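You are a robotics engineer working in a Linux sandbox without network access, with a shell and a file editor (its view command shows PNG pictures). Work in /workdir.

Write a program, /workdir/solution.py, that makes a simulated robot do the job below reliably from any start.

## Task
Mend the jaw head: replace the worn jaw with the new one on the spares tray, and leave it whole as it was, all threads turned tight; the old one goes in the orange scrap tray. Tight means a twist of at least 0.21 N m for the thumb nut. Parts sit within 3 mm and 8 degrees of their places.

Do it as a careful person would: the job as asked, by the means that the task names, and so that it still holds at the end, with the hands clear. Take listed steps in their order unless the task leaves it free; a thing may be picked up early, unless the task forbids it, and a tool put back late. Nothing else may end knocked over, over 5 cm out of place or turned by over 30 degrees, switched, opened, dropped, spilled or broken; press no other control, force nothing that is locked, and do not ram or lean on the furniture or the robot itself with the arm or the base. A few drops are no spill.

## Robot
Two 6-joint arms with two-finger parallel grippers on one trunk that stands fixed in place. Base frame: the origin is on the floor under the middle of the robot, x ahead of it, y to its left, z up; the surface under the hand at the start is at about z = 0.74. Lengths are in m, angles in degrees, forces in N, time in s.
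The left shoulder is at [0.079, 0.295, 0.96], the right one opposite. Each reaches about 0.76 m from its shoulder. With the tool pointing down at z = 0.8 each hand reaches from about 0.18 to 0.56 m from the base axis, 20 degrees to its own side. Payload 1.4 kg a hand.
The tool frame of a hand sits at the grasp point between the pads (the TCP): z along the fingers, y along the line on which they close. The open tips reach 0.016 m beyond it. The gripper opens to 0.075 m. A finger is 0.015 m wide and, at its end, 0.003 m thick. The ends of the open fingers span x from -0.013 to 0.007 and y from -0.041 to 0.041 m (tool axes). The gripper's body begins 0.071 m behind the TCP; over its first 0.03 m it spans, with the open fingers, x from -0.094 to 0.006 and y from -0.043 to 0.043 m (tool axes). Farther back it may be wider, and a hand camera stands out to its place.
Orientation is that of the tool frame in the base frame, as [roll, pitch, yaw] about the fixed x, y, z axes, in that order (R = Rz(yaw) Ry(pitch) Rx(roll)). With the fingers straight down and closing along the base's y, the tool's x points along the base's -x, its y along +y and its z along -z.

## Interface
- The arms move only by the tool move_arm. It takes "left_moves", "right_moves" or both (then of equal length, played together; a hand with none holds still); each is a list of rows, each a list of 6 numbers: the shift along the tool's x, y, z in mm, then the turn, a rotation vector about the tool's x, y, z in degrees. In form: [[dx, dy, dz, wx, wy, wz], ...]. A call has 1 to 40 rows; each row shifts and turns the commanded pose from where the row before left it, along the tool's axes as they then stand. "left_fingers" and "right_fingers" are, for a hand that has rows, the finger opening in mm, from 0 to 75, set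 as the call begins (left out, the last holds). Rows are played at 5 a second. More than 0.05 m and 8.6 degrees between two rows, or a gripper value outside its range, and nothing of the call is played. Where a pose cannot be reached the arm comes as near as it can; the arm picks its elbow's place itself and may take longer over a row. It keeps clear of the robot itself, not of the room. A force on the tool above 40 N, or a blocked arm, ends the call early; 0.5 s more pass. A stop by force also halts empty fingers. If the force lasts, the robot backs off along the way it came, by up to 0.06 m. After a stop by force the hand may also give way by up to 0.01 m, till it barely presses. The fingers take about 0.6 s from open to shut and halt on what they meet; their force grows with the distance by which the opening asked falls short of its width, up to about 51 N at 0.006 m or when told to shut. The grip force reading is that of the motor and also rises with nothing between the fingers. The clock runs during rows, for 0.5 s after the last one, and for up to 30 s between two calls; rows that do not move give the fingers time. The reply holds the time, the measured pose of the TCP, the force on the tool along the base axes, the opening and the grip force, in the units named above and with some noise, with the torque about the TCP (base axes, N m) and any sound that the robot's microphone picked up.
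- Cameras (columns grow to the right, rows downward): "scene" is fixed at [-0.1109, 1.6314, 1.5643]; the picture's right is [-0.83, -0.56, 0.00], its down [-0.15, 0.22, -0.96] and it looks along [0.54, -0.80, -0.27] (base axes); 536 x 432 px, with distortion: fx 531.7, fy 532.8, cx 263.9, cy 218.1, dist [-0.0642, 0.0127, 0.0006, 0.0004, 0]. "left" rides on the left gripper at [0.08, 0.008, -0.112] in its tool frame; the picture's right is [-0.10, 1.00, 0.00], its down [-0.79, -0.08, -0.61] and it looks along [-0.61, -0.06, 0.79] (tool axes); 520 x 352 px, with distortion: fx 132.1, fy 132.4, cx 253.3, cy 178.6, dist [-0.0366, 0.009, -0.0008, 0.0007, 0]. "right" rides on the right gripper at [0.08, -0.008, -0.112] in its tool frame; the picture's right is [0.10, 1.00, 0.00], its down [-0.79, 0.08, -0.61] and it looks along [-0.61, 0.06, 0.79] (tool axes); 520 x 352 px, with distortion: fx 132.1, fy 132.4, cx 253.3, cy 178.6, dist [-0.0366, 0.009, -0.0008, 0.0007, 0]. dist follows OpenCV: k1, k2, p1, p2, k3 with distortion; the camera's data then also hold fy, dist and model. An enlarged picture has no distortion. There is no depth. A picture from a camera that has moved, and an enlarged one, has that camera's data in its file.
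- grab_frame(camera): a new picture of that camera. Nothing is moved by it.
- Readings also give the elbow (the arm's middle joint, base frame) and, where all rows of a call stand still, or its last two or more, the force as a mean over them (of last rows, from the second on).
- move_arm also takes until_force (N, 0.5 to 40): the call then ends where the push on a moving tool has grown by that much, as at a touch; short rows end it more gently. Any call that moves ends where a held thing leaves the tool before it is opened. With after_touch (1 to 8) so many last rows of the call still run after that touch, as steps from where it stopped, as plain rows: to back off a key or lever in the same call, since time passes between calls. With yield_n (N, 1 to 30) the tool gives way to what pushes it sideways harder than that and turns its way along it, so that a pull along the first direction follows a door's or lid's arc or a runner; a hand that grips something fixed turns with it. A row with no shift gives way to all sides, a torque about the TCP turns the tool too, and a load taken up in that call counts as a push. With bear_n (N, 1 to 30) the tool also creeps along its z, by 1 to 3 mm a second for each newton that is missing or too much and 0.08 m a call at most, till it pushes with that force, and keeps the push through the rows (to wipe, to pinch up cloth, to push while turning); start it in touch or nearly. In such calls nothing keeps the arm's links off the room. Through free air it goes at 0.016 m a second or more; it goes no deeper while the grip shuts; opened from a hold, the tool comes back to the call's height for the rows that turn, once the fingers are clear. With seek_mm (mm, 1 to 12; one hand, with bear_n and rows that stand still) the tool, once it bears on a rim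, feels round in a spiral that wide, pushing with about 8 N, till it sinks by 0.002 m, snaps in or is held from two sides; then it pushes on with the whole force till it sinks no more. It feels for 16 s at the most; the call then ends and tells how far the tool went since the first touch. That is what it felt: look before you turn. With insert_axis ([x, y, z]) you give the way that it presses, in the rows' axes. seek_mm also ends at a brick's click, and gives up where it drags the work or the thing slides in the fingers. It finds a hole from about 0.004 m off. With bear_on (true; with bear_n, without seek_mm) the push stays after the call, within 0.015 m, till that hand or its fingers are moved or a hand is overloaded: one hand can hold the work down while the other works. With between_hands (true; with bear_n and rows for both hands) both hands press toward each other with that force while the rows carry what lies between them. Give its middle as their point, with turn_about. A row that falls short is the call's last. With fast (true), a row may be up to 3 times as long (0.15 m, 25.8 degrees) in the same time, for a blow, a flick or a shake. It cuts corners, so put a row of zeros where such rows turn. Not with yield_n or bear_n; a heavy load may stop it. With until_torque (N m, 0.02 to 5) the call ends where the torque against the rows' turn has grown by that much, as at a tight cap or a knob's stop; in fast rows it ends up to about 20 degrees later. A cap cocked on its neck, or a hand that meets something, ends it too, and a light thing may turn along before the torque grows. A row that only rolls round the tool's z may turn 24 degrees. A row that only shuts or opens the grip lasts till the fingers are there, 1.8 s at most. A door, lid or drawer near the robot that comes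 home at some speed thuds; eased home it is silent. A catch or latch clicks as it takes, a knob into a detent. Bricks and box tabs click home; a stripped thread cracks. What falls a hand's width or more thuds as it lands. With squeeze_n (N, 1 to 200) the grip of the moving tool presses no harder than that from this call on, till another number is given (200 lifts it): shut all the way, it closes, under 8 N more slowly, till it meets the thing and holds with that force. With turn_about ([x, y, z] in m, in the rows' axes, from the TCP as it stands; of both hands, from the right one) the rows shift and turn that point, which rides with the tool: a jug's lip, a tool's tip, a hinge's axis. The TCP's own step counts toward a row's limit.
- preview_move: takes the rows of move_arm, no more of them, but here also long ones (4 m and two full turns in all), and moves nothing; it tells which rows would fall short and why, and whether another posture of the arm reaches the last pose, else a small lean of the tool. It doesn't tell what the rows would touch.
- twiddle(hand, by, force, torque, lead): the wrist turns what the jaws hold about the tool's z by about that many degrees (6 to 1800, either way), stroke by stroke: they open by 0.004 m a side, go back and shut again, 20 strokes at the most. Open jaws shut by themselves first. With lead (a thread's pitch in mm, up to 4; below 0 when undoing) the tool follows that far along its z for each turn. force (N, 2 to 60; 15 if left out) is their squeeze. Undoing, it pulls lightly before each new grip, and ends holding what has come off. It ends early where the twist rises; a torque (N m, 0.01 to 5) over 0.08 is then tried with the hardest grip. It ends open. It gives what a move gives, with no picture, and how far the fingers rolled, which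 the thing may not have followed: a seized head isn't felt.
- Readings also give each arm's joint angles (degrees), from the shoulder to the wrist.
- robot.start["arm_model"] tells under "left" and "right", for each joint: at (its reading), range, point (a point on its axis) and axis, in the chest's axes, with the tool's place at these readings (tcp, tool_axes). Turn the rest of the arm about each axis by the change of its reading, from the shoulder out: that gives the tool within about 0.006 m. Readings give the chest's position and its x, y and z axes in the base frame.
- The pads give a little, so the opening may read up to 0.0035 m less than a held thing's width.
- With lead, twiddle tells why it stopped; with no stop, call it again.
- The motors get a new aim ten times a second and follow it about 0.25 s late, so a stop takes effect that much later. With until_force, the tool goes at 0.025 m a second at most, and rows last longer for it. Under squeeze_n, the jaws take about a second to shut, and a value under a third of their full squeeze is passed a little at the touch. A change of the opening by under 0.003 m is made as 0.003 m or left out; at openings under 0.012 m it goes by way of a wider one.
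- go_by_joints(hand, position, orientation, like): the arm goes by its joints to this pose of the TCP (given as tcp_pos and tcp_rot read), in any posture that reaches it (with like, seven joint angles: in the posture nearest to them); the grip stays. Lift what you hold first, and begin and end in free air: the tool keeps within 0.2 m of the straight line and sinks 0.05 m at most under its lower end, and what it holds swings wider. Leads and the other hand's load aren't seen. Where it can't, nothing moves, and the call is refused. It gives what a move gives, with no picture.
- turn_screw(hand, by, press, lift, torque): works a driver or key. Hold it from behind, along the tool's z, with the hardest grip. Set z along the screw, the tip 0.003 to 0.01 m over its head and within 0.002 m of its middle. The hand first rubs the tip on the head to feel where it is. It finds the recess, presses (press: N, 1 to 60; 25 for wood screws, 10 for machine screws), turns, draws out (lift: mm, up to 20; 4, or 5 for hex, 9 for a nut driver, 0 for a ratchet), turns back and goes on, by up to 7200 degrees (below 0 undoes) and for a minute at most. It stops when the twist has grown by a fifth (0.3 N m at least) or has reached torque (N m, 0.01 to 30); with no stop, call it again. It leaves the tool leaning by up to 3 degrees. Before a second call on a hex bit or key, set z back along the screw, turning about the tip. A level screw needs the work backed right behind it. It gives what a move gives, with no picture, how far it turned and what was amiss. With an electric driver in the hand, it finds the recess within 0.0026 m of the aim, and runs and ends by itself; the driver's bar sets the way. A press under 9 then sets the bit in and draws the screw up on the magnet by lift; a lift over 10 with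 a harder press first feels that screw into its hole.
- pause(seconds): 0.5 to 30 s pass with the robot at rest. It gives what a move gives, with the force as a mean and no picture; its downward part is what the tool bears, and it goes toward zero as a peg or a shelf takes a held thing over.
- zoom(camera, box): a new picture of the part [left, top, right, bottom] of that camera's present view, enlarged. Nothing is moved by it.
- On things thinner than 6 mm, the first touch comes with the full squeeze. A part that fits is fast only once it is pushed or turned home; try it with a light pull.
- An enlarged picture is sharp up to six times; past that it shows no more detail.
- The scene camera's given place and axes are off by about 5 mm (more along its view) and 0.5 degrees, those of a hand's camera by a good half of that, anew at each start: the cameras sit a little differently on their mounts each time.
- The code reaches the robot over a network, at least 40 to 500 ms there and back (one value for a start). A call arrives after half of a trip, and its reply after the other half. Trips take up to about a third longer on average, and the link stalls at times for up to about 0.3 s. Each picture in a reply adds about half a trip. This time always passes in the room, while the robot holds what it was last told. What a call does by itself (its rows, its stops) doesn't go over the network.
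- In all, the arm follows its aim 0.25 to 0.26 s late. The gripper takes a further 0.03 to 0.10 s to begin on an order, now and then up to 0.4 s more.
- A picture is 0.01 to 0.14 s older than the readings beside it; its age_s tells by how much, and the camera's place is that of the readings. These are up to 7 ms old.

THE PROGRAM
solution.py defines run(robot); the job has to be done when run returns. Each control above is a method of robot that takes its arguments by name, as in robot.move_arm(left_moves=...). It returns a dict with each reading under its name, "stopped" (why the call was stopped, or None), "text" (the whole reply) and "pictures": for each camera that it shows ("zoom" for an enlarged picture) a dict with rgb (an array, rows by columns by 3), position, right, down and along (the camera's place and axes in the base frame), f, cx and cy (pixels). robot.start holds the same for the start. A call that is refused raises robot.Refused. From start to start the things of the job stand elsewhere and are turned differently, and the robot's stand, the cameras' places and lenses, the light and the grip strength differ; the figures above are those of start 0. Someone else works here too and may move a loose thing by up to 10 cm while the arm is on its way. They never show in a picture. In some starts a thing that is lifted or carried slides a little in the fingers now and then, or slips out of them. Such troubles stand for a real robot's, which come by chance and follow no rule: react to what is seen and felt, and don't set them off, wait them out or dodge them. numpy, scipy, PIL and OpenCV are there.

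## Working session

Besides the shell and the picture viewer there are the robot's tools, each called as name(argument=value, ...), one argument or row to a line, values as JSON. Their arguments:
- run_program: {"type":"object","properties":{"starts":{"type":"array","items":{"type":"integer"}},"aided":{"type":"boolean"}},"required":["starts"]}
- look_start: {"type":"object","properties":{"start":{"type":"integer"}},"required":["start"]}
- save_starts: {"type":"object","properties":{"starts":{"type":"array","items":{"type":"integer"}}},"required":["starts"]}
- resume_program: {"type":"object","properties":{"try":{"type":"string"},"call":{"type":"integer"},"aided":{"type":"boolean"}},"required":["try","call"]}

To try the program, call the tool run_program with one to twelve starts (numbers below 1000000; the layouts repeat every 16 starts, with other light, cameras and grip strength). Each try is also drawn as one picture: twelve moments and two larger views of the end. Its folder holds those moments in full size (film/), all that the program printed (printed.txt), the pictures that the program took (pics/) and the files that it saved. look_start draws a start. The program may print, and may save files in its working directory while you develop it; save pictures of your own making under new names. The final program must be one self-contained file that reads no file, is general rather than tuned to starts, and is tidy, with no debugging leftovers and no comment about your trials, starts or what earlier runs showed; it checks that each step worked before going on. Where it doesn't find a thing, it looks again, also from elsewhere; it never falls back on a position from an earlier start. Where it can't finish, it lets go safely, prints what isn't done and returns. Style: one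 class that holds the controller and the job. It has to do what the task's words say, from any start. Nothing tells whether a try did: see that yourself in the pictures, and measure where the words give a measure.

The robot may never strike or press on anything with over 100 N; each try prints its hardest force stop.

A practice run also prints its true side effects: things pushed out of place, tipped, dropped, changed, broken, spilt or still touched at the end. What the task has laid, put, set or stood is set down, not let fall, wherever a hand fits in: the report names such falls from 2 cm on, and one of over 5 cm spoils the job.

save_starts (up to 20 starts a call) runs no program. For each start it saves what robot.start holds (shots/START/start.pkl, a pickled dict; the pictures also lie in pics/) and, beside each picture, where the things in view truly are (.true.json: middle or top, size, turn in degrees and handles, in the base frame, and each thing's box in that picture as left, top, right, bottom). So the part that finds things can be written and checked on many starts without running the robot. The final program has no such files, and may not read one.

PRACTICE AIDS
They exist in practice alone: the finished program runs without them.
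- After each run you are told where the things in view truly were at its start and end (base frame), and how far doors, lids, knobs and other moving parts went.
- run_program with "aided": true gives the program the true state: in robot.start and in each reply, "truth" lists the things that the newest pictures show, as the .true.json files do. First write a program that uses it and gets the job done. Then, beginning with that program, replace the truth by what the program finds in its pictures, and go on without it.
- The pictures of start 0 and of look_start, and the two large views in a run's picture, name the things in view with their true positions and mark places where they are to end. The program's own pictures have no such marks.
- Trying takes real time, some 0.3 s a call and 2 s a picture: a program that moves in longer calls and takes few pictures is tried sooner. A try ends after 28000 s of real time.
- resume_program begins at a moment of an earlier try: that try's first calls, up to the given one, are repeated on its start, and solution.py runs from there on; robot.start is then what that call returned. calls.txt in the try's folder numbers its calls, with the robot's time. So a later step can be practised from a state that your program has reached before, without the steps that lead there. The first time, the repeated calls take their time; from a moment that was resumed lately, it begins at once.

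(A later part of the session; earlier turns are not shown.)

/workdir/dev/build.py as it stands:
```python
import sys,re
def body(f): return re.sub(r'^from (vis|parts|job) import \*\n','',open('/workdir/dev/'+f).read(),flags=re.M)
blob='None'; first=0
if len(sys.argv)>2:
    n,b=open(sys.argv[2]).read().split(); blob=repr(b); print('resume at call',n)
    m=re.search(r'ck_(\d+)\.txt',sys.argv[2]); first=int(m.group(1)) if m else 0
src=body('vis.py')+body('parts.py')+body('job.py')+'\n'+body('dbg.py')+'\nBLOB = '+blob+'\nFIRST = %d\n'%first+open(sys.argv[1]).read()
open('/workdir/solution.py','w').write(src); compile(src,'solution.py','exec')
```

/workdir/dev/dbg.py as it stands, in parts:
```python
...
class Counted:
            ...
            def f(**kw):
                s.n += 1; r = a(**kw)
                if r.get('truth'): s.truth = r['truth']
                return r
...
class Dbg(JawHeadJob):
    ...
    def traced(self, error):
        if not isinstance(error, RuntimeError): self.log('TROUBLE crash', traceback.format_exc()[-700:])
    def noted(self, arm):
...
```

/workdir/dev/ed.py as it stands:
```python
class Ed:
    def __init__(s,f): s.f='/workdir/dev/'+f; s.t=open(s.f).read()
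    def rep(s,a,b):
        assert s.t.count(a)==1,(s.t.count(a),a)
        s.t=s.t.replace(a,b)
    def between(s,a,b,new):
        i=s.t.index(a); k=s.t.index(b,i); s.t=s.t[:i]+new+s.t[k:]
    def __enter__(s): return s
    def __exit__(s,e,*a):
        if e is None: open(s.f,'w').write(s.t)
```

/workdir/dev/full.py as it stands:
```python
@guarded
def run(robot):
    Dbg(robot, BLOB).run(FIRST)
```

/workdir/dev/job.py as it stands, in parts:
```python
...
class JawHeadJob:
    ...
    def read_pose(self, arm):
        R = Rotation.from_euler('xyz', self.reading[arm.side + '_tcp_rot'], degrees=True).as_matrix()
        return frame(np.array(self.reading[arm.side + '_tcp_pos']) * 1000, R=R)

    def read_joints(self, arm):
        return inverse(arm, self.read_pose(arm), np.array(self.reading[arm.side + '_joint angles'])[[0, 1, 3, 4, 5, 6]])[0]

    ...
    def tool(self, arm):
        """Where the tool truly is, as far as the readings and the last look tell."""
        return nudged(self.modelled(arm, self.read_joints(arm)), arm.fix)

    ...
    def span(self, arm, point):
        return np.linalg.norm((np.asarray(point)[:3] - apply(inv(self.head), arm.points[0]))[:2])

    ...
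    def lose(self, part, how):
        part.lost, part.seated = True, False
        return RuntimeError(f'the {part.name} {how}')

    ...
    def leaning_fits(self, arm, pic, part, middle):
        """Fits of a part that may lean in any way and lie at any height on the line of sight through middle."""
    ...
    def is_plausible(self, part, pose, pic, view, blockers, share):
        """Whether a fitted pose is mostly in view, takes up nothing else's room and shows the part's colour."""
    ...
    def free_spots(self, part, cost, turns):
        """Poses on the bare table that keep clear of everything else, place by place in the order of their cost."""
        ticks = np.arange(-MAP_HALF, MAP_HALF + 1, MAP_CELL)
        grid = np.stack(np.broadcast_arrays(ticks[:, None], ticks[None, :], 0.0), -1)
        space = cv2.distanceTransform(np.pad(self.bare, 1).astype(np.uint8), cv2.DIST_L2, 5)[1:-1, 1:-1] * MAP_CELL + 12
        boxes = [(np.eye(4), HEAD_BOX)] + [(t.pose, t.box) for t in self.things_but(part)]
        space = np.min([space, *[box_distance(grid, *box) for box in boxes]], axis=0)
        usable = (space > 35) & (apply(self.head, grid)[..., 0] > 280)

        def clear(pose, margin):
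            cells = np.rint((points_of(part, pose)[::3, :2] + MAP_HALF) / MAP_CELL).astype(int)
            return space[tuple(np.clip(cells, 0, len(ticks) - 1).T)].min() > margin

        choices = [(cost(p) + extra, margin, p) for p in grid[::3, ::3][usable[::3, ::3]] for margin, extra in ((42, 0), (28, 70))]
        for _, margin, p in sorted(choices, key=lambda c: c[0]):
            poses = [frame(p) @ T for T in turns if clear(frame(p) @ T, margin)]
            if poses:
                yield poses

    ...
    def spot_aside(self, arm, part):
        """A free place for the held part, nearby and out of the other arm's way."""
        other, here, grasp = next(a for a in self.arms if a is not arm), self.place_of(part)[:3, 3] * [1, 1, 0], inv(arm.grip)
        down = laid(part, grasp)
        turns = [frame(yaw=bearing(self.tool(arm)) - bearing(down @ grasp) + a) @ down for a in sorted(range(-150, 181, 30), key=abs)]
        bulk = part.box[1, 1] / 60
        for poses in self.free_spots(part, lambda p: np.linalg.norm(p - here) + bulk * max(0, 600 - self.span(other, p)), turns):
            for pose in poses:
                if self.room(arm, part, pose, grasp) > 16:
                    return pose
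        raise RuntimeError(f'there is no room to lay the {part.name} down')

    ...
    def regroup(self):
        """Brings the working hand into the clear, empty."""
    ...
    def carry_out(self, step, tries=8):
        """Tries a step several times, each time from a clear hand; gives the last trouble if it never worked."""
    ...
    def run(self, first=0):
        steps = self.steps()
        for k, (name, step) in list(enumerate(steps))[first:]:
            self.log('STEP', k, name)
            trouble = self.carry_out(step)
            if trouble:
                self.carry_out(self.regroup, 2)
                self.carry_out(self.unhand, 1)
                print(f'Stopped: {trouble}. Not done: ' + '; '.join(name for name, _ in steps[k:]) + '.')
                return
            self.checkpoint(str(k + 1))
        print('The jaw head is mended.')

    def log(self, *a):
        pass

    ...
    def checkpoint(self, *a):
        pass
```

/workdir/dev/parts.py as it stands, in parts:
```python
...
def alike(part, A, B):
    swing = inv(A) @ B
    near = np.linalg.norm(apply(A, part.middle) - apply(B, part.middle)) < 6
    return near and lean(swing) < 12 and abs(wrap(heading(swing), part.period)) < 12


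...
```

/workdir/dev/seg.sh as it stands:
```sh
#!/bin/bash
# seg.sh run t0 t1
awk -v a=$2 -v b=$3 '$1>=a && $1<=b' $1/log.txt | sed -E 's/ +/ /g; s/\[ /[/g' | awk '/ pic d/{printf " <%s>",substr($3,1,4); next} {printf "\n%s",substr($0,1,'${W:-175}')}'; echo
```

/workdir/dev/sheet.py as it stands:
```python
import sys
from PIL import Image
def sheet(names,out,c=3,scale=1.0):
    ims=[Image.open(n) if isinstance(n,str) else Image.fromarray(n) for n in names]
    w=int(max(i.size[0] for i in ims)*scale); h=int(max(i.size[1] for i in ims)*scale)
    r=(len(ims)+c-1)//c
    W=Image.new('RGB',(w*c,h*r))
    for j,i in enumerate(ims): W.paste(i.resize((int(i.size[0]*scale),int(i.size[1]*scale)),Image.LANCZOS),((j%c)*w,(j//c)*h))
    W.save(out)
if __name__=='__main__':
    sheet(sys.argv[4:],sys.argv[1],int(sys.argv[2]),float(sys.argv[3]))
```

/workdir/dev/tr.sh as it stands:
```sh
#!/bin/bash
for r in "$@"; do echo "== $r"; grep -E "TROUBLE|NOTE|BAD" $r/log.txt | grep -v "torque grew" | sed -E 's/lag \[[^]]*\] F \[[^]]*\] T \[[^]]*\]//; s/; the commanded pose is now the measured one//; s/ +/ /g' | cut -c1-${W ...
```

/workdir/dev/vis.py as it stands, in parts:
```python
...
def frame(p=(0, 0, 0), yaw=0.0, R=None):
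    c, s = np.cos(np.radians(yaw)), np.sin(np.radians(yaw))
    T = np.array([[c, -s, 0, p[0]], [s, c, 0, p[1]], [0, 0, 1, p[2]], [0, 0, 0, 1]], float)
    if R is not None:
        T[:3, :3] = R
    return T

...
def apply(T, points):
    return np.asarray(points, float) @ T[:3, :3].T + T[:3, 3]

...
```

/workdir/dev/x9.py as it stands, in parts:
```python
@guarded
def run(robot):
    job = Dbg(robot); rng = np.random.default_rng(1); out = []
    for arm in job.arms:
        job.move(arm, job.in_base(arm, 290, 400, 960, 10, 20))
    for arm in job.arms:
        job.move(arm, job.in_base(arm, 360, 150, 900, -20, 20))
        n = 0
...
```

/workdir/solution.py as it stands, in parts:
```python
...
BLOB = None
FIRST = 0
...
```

View /tmp/s.png

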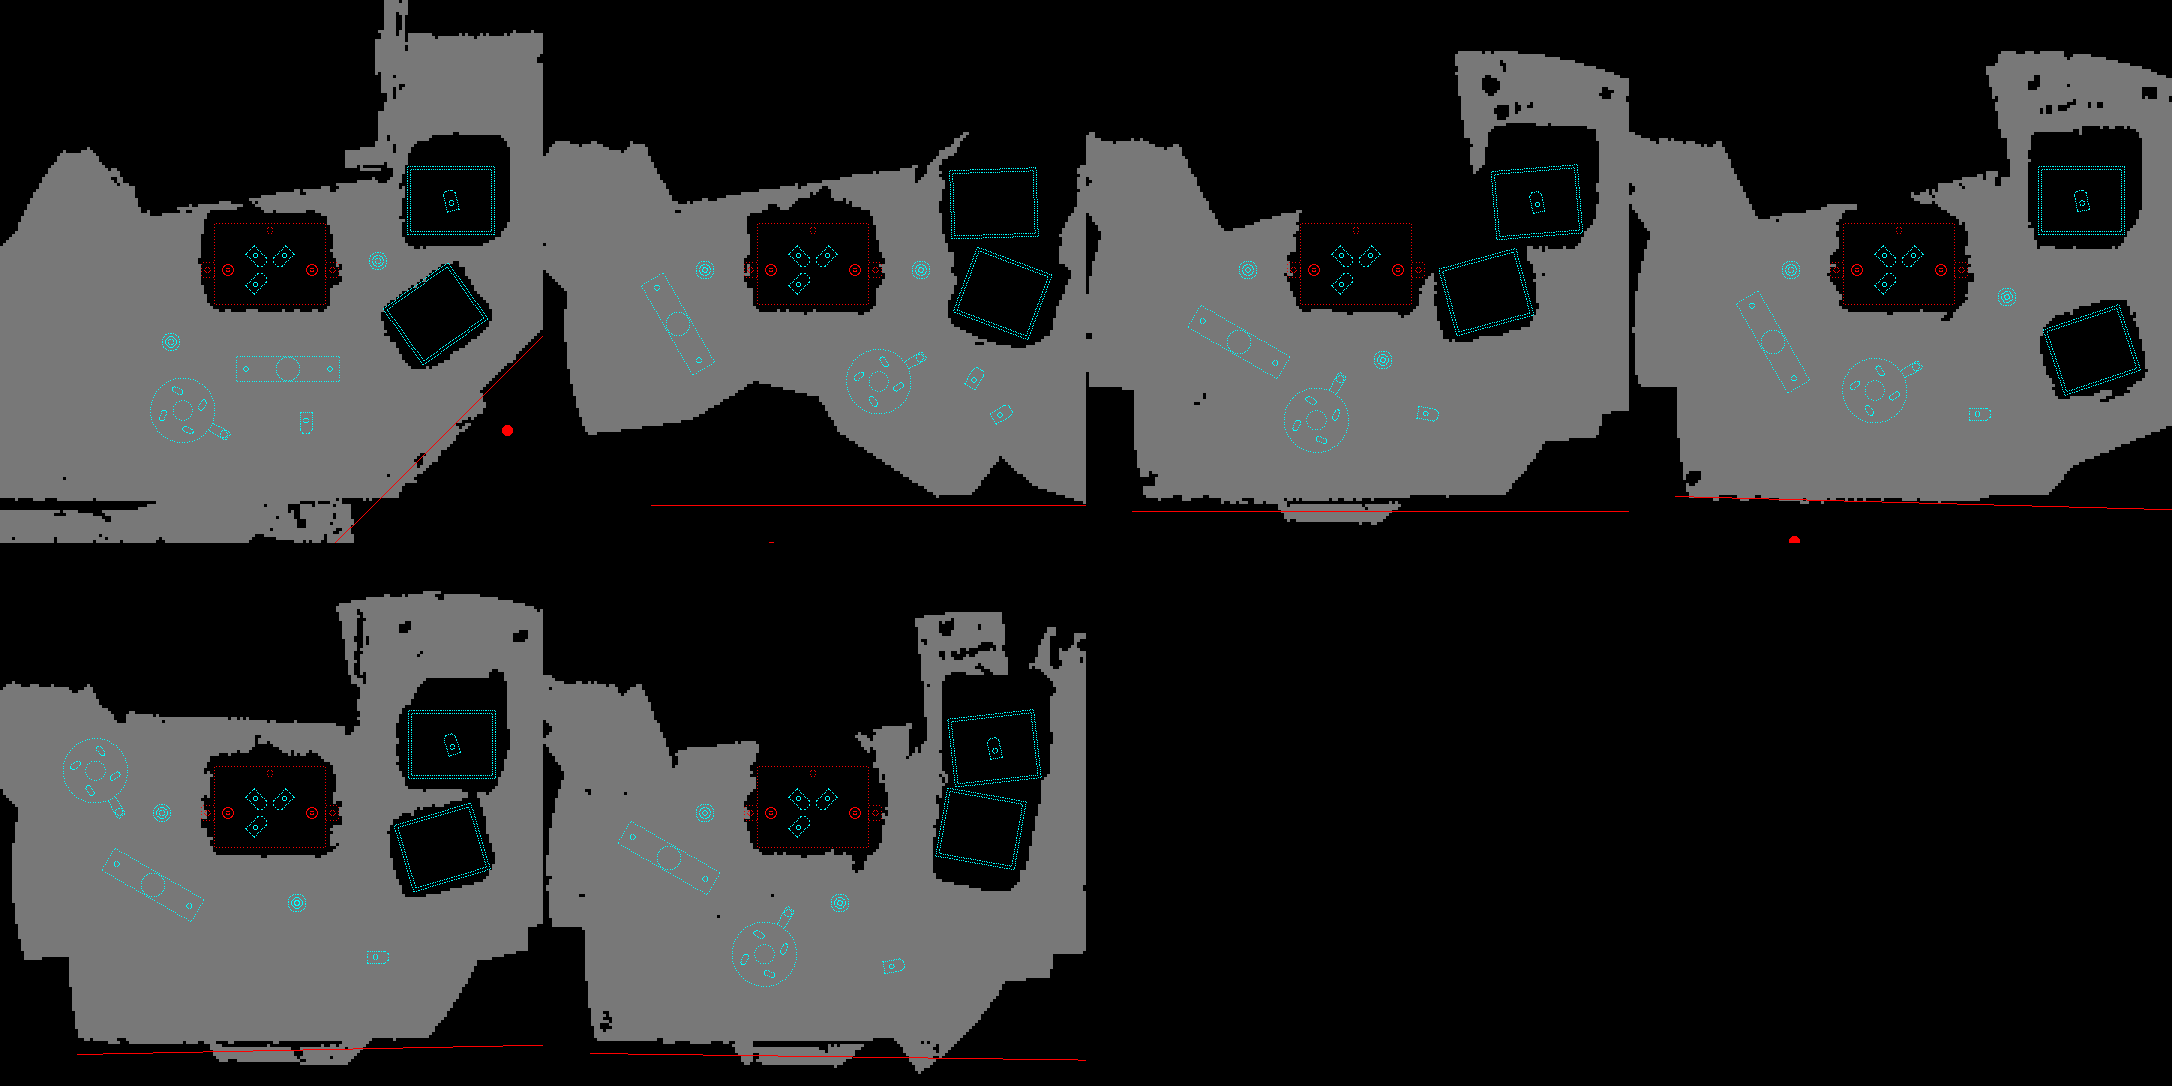

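```bash
cd /workdir/dev && python3 - <<'E'
from ed import Ed
with Ed('job.py') as e:
    e.rep('''        usable = (space > 35) & (apply(self.head, grid)[..., 0] > 280)
''','''        usable = (space > 35) & (apply(self.head, grid)[..., 0] > 280)

        def cramped(p):
            return 1.5 * max(0, 350 - apply(self.head, p)[0])
''')
    e.rep("choices = [(cost(p) + extra, margin, p) for p in grid[::3, ::3][usable[::3, ::3]] for margin, extra in ((42, 0), (28, 70))]",
          "places = grid[::3, ::3][usable[::3, ::3]]\n        choices = [(cost(p) + cramped(p) + extra, margin, p) for p in places for margin, extra in ((42, 0), (28, 70))]")
    e.rep('''        bulk = part.box[1, 1] / 60
        for poses in self.free_spots(part, lambda p: np.linalg.norm(p - here) + bulk * max(0, 600 - self.span(other, p)), turns):
''','''
        def cost(p):
            return np.linalg.norm(p - here) + max(0, self.span(arm, p) - 470) + part.box[1, 1] / 60 * max(0, 600 - self.span(other, p))

        for poses in self.free_spots(part, cost, turns):
''')
    e.rep("            self.log('STEP', k, name)\n","            self.log('STEP', k, name)\n            self.step_number = k\n")
with Ed('dbg.py') as e:
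    e.rep("        if not isinstance(error, RuntimeError): self.log(","        self.troubles = getattr(self, 'troubles', 0) + 1\n        if self.troubles < 9: self.checkpoint('%dt%d' % (self.step_number, self.troubles))\n        if not isinstance(error, RuntimeError): self.log(")
with Ed('build.py') as e:
    e.rep("r'ck_(\\d+)\\.txt'","r'ck_(\\d+)'")
open('again.py','w').write('''@guarded
def run(robot):
    job = Dbg(robot, BLOB); job.troubles = 0; job.step_number = FIRST
    job.carry_out(job.regroup, 2); job.run(FIRST)
''')
open('x10.py','w').write('''@guarded
def run(robot):
    job = Dbg(robot, BLOB); job.reading = robot.start; arm = job.active = job.worker; job.step_number = FIRST
    arm.command, arm.q = job.read_pose(arm), job.read_joints(arm); arm.shut = True
    part = job.nuts[1]; part.pose = frame(job.tool(arm)[:3, 3]); job.lose(part, ''); part.dropped = True
    job.regroup(); job.run(FIRST)
''')
E
cd .. ; export OMP_NUM_THREADS=1 OPENBLAS_NUM_THREADS=1; (python3 dev/plansim.py runs/019_start{12,14,1,16,17,18}/ck_2.txt > /tmp/a.txt 2>&1 &  python3 dev/plansim.py runs/019_start{19,20,21,22,23,24}/ck_2.txt > /tmp/b.txt 2>&1; wait); grep -E "FAIL|Error|False" /tmp/a.txt /tmp/b.txt | cut -c11-150; grep -nE "left the tool|^ *[0-9]+.* 5(49|50)\.[0-9]" runs/019_start20/calls.txt | head; sed -n 236,246p runs/019_start20/calls.txt | cut -c1-150; grep -E "92[3-7]\.[0-9]" runs/019_start22/calls.txt | cut -c1-150
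```

```text
:  new jaw right yaw 0 tilt 20 world 21 to [-165. -135.   90.] lean 0 base [353.  -4.] False room 19 t 0.4
:  new jaw right yaw 0 tilt 20 world 21 to [-180. -135.  100.] lean 0 base [352.  -7.] False room 43 t 0.4
:  new jaw right yaw 0 tilt 20 world 21 to [-180. -135.   80.] lean 0 base [349.   1.] False room 23 t 0.4
:  new jaw right yaw 0 tilt 20 world 20 to [-180. -195.   90.] lean 0 base [351.  -3.] False room 43 t 0.4
:  new jaw right yaw 0 tilt 20 world 20 to [-180. -135.   80.] lean 0 base [349.   2.] False room 24 t 0.4
:  new jaw right yaw 0 tilt 20 world 21 to [-180. -135.   80.] lean 0 base [345.   3.] False room 40 t 0.4
:  new jaw right yaw 0 tilt -10 world -10 to [-255.  -45.  -10.] lean 0 base [317. -60.] False room 17 t 0.4
:  jaw 3 left yaw 180 tilt 20 world 20 to [-180. -270.  150.] lean 0 base [343. -39.] False room 39 t 1.1
:  new jaw right yaw 0 tilt 20 world 21 to [-180. -345.   90.] lean 0 base [ 342. -114.] False room 37 t 0.3
:  new jaw right yaw 0 tilt 20 world 21 to [-180. -135.  100.] lean 0 base [352.  -8.] False room 46 t 0.4
:  new jaw right yaw 0 tilt 20 world 21 to [-165. -135.   90.] lean 0 base [356.  -2.] False room 15 t 0.4
:  new jaw right yaw 0 tilt 20 world 21 to [-165. -180.  100.] lean 0 base [357.  -6.] False room 40 t 0.4
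:  new jaw right yaw 0 tilt 20 world 21 to [-180. -135.   90.] lean 0 base [357.  -3.] False room 41 t 0.3
209:209 549.6 s move_arm
236 603.2 s grab_frame
237 603.3 s zoom
238 611.3 s move_arm
239 611.3 s grab_frame
240 611.6 s zoom
241 612.9 s zoom
242 613.5 s zoom
243 614.2 s zoom
244 621.4 s move_arm
245 621.5 s grab_frame
246 621.7 s zoom
338 924.2 s move_arm
339 925.8 s move_arm
340 927.5 s move_arm
```

```bash
cd /workdir && python3 dev/build.py dev/x10.py runs/019_start20/ck_3.txt
```

```text
resume at call 127
```

resume_program(
  try="runs/019_start20",
  call=209,
  aided=true,
)

```text
start 20: the program ran to its end; ended at 1862 s after 542 calls; force stops 0; side effects: none; picture: runs/021_start20/film.png
truly, at the start (base frame, m): jaw middle [0.504, 0.251, 0.781], turned 135.0 degrees; jaw middle [0.477, -0.076, 0.765], turned -21.0 degrees; cam ring middle [0.508, 0.23, 0.812], turned -90.0 degrees; funnel bridge middle [0.525, 0.23, 0.82], turned -90.0 degrees; thumb nut middle [0.525, 0.3, 0.82], turned -90.0 degrees; thumb nut middle [0.525, 0.16, 0.82], turned -90.0 degrees; worn jaw middle [0.504, 0.209, 0.781], turned -135.0 degrees; orange scrap tray top [0.64, -0.07, 0.744], turned -90.0 degrees; spares tray middle [0.481, -0.077, 0.748], turned -111.0 degrees; scrap tray middle [0.64, -0.07, 0.755], turned -90.0 degrees
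truly, at the end (base frame, m): jaw middle [0.546, 0.209, 0.781], turned -45.0 degrees; jaw middle [0.504, 0.251, 0.781], turned 135.0 degrees; jaw middle [0.504, 0.209, 0.781], turned -136.0 degrees; cam ring middle [0.509, 0.23, 0.812], turned -90.0 degrees; funnel bridge middle [0.526, 0.23, 0.82], turned -90.0 degrees; thumb nut middle [0.525, 0.3, 0.82], turned 94.0 degrees; thumb nut middle [0.525, 0.16, 0.82], turned -110.0 degrees; worn jaw middle [0.646, -0.082, 0.765], turned -158.0 degrees; orange scrap tray top [0.64, -0.07, 0.744], turned -90.0 degrees; spares tray middle [0.481, -0.077, 0.748], turned -111.0 degrees
The jaw head is mended.
```

```bash
cd /workdir; bash dev/tr.sh runs/021_start20; bash dev/seg.sh runs/021_start20 549 680 | grep -vE "patch" | cut -c1-200 | head -40
```

```text
== runs/021_start20
 994.3 NOTE tool [-24.28 225.81 117.99] gap 0.0 37.4 stopped in row 4 (left hand): the held thing left the tool
 994.3 TROUBLE the funnel bridge slipped out of the fingers

 556.0 STEP 3 take thumb nut 2 off
 563.6 rough 0.89 82 [75.62 -59.11 14.64 -76.31 64.18 76.61]
 563.6 rough 0.74 110 [19.62 -0.87 70.25 31.32 85.27 -31.7 ]
 563.6 rough 0.71 72 [92.17 68.04 14.32 -116.02 20.42 116.78]
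 563.6 rough 0.67 90 [46.78 5.31 33.11 77.81 62.95 -78.22] <d002>
 563.6 found thumb nut 2 [] level [(0.0, 0), (0.0, 0), (0.0, 0)] <d003>
 563.6 found thumb nut 2 [] level [(0.0, 0), (0.0, 0), (0.0, 0)] <d004>
 563.6 found thumb nut 2 [] level [(0.77, 22), (0.67, 75), (0.91, 33)] <d005>
 563.6 found thumb nut 2 [] level [(0.0, 0), (0.0, 0), (0.0, 0)] <d006> <d007>
 577.5 rough 0.79 71 [25.73 4.84 50.51 0.08 0.08 0. ]
 577.5 rough 0.76 72 [64.5 97.17 33.05 -127.48 0.07 127.02]
 577.5 rough 0.61 87 [59.06 28.14 15.86 -77.02 64.42 76.51] <d008>
 577.5 found thumb nut 2 [] level [(0.0, 0), (0.0, 0), (0.0, 0)] <d009>
 577.5 found thumb nut 2 [(0.94, 83, array([7., 69., 87.]), 48), (0.83, 93, array([12., 72., 82.]), 125), (0.88, 62, array([63., 108., 23.]), 122), (0.76, 82, array([89., 121. <d010>
 590.1 confirm [(0.81, 80), (0.66, 70), (0.1, 110), (0.0, 49)] [-1.51 72.69 84.6 64.18 -34.66 163.92] <d011>
 590.1 plan thumb nut 2 left 160.0 51.0 [-135. 149.16 0.93 -4.71 4.71 89.91] False
 596.5 measure thumb nut 2 0.91 85 [-2.45 1.91 -0.19 -0.23 0.04 -0. ] at [-0.1 71.31 82.2 64.08 -34.97 163.79] <d012>
 601.6 measure thumb nut 2 0.86 80 [0.9 -0.55 0.06 -0.71 -0.1 -0. ] at [-0.65 71.68 83.02 64.14 -35.94 163.3 ] <d013>
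 606.4 measure thumb nut 2 0.86 80 [0.45 0.19 -0.2 -0.56 -0.25 -0. ] at [-1.14 71.52 83.11 64.43 -36.71 162.85] <d014>
 606.4 round tool [5.29 66.78 100.41] lag [0.05 -0.19 0.87 0.01 -0.07 -0.08] F [-0.9, 0.6, -0.6] T [-0.02, -0.01, 0.04] gap 47.9 0.0
 611.4 lifted tool [4.52 66.97 118.12] lag [-0.78 0.27 -4.57 0.02 0.29 -0.01] F [-0.1, -0.2, 0.1] T [0.02, 0.03, -0.01] gap 29.3 50.8
 621.5 measure thumb nut 2 0.71 66 [2.26 0.11 -0.85 -0.05 3.41 -0. ] at [-135.09 151.4 24.53 -7.41 7.53 89.67] <d015>
 625.3 down tool [-134.45 140.22 17.96] lag [0.77 0.26 6.28 0.33 -0.24 0.07] F [-0.8, -0.2, 2.3] T [0.0, 0.02, -0.02] gap 29.3 51.0
 640.6 rough 0.97 72 [-131.95 151.67 -3.94 -0.47 0.18 0. ]
 640.6 rough 0.84 88 [-69.92 41.04 68.24 -47.95 80.55 47.87]
 640.6 rough 0.78 88 [-61.2 34.28 32.11 -47.14 79.42 48.14]
 640.6 rough 0.59 71 [-49.39 63.3 35.99 103.88 37.77 -104.31] <d017>
 640.6 found thumb nut 2 [(0.96, 72, array([-134., 152., 7.]), 0)] level [(0.96, 72), (0.54, 110), (0.49, 81)] <d018>
 647.9 confirm [(0.99, 72)] [-134.49 151.47 -0.25 -0.54 0.27 0.02] <d019>
 647.9 CHECKPOINT 4 call 165 real 84
 647.9 STEP 4 take the funnel bridge off
 647.9 plan funnel bridge left -0.0 20.0 [0. 0. 65. 0. 0. 0.] True
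 654.9 head left 0.93 604 [0.8 0.72 0.14 0.12 -0.17 0.13] <d020>
 660.0 head left 0.95 568 [-0.06 -0.14 -0.08 -0.08 0.01 -0.05] <d021>
 660.0 round tool [-3.11 0.21 93.38] lag [-0.4 0.13 -0.26 0.05 0.02 0.01] F [-0.7, -0.1, -0.4] T [-0.01, 0.0, 0.01] gap 58.1 0.1
 665.9 lifted tool [-2.98 0.21 120.02] lag [1. -0.13 -3.8 0.03 0.2 0.04] F [0.7, 0.1, -2.7] T [0.0, -0.01, 0.01] gap 40.3 51.5
 675.4 measure funnel bridge 0.93 209 [-0.13 -0.02 0.16 -0.12 0.45 0.02] at [-30.16 224.33 23.94 -0.5 0.37 59.91] <d022>
 679.5 down tool [-30.63 223.08 28.56] lag [1.04 0.82 8.44 0.21 -0.16 0.04] F [1.0, -0.6, 3.7] T [0.09, 0.44, 0.04] gap 40.3 50.7
```

```bash
cd /workdir/runs/021_start20 && python3 ../../dev/sheet.py /tmp/s.png 3 1.0 d002_*.jpg d005_*.jpg d010_*.jpg d011_*.jpg d012_*.jpg d015_*.jpg
```

```text
(no output)
```

View /tmp/s.png

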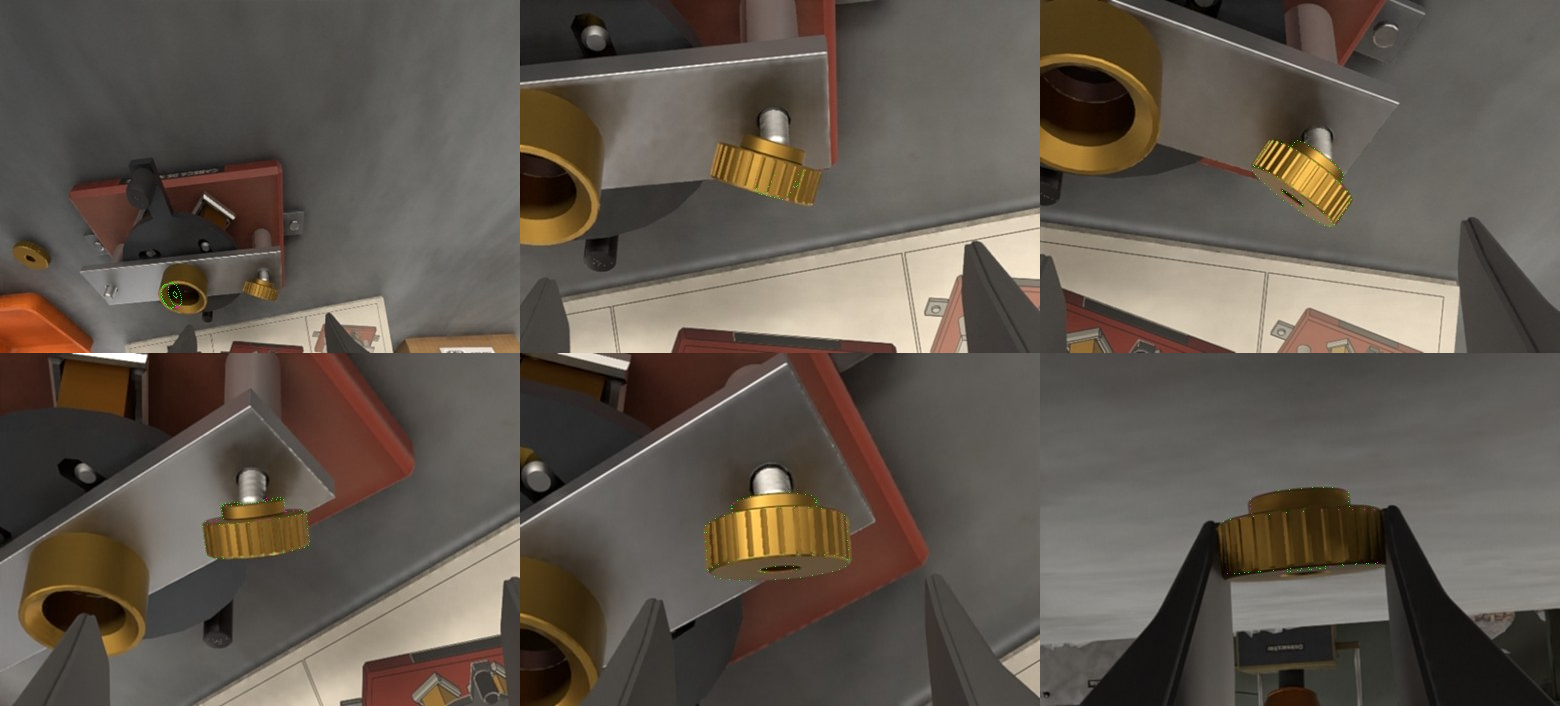

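```bash
cd /workdir/dev && python3 - <<'E'
from ed import Ed
with Ed('job.py') as e:
    e.between("        if max(found, key=merit)[1] < 0.9:","        self.log('found'",'''
        def sound(candidates):
            kept = []
            for pose, share, count in sorted(candidates, key=merit, reverse=True):
                if share > 0.7 and not any(alike(part, pose, f[0]) for f in kept) and self.is_plausible(part, pose, pic, view, blockers, share):
                    kept.append((pose, share, count))
            return kept

        fits = sound(found)
        if not fits or fits[0][1] < 0.9:
            fits = sound(fits + [(T, share - 0.04, count) for T, share, count in self.leaning_fits(arm, pic, part, middle)])
''')
open('x11.py','w').write('''@guarded
def run(robot):
    job = Dbg(robot, BLOB); job.reading = robot.start; job.active = job.worker; job.step_number = FIRST
    for arm in job.arms: arm.command, arm.q = job.read_pose(arm), job.read_joints(arm)
    job.worker.shut = True
    part = job.new; part.pose = frame(job.tool(job.worker)[:3, 3]); job.lose(part, ''); part.dropped = True
    job.regroup(); job.run(FIRST)
''')
E
cd ..; python3 dev/build.py dev/x11.py runs/019_start22/ck_8.txt
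```

```text
resume at call 316
```

resume_program(
  try="runs/019_start22",
  call=339,
  aided=true,
)

```text
start 22: the program ran to its end; ended at 2105 s after 442 calls; force stops 0; side effects: none; picture: runs/022_start22/film.png
truly, at the start (base frame, m): jaw middle [0.504, 0.151, 0.781], turned 135.0 degrees; jaw middle [0.394, -0.192, 0.765], turned 19.0 degrees; cam ring middle [0.508, 0.13, 0.812], turned -90.0 degrees; funnel bridge middle [0.525, 0.13, 0.82], turned -90.0 degrees; thumb nut middle [0.525, 0.2, 0.82], turned -90.0 degrees; thumb nut middle [0.525, 0.06, 0.82], turned -90.0 degrees; worn jaw middle [0.504, 0.109, 0.781], turned -135.0 degrees; orange scrap tray top [0.64, -0.17, 0.744], turned -90.0 degrees; spares tray middle [0.397, -0.191, 0.748], turned -71.0 degrees
truly, at the end (base frame, m): jaw middle [0.546, 0.109, 0.781], turned -45.0 degrees; jaw middle [0.546, 0.151, 0.781], turned 45.0 degrees; jaw middle [0.504, 0.151, 0.781], turned 135.0 degrees; jaw middle [0.504, 0.108, 0.781], turned -136.0 degrees; cam ring middle [0.508, 0.13, 0.812], turned -90.0 degrees; funnel bridge middle [0.526, 0.129, 0.82], turned -90.0 degrees; thumb nut middle [0.525, 0.2, 0.82], turned 9.0 degrees; thumb nut middle [0.525, 0.06, 0.82], turned -82.0 degrees; worn jaw middle [0.645, -0.173, 0.765], turned -168.0 degrees; orange scrap tray top [0.64, -0.17, 0.744], turned -90.0 degrees; spares tray middle [0.397, -0.191, 0.748], turned -71.0 degrees
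The jaw head is mended.
```

```bash
cd /workdir && bash dev/tr.sh runs/022_start22; bash dev/seg.sh runs/022_start22 925 1200 | grep -E "plan|found|confirm" | cut -c1-160; python3 dev/build.py dev/full.py
```

```text
== runs/022_start22
 939.7 found new jaw [(0.97, 92, array([-233., -202., 8.]), 90), (0.87, 112, array([-233., -202., 8.]), 90)] level [(0.5, 118), (0.97, 92), (0.87, 112), (0.63, 
 950.6 confirm [(0.94, 90), (0.82, 88)] [-226.55 -184.7 11.96 87.91 -20.25 -20.49] <d004>
 950.6 plan new jaw left -90.0 110.0 [-153.43 -61.21 10. 85.99 -31.3 -31.3 ] False
1002.3 found new jaw [(0.91, 103, array([-164., -75., 11.]), 90), (0.83, 119, array([-164., -75., 11.]), 90), (0.73, 91, array([-166., -74., 7.]), 89)] level [(
1014.4 confirm [(0.95, 112), (0.89, 96), (0.63, 103)] [-151.51 -61.66 8.39 85.1 -30.81 -31.28] <d011>
1014.4 plan new jaw right 90.0 -45.0 [-164.06 -136.63 1.05 2.1 -7.85 -149.82] False
1078.4 found new jaw [(0.96, 106, array([-159., -138., 11.]), 0)] level [(0.96, 106), (0.29, 90), (0.29, 92), (0.52, 98), (0.57, 77)] <d018>
1089.8 confirm [(0.97, 118)] [-162.02 -135.95 -6.76 -0.63 1.14 -151.34] <d019>
1089.8 plan new jaw left 180.0 20.0 [-21.21 -21.21 20. -0. -0. -135. ] True
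1159.1 plan cam ring left -80.0 20.0 [0. 0. 56. 0. 0. 0.] True
```

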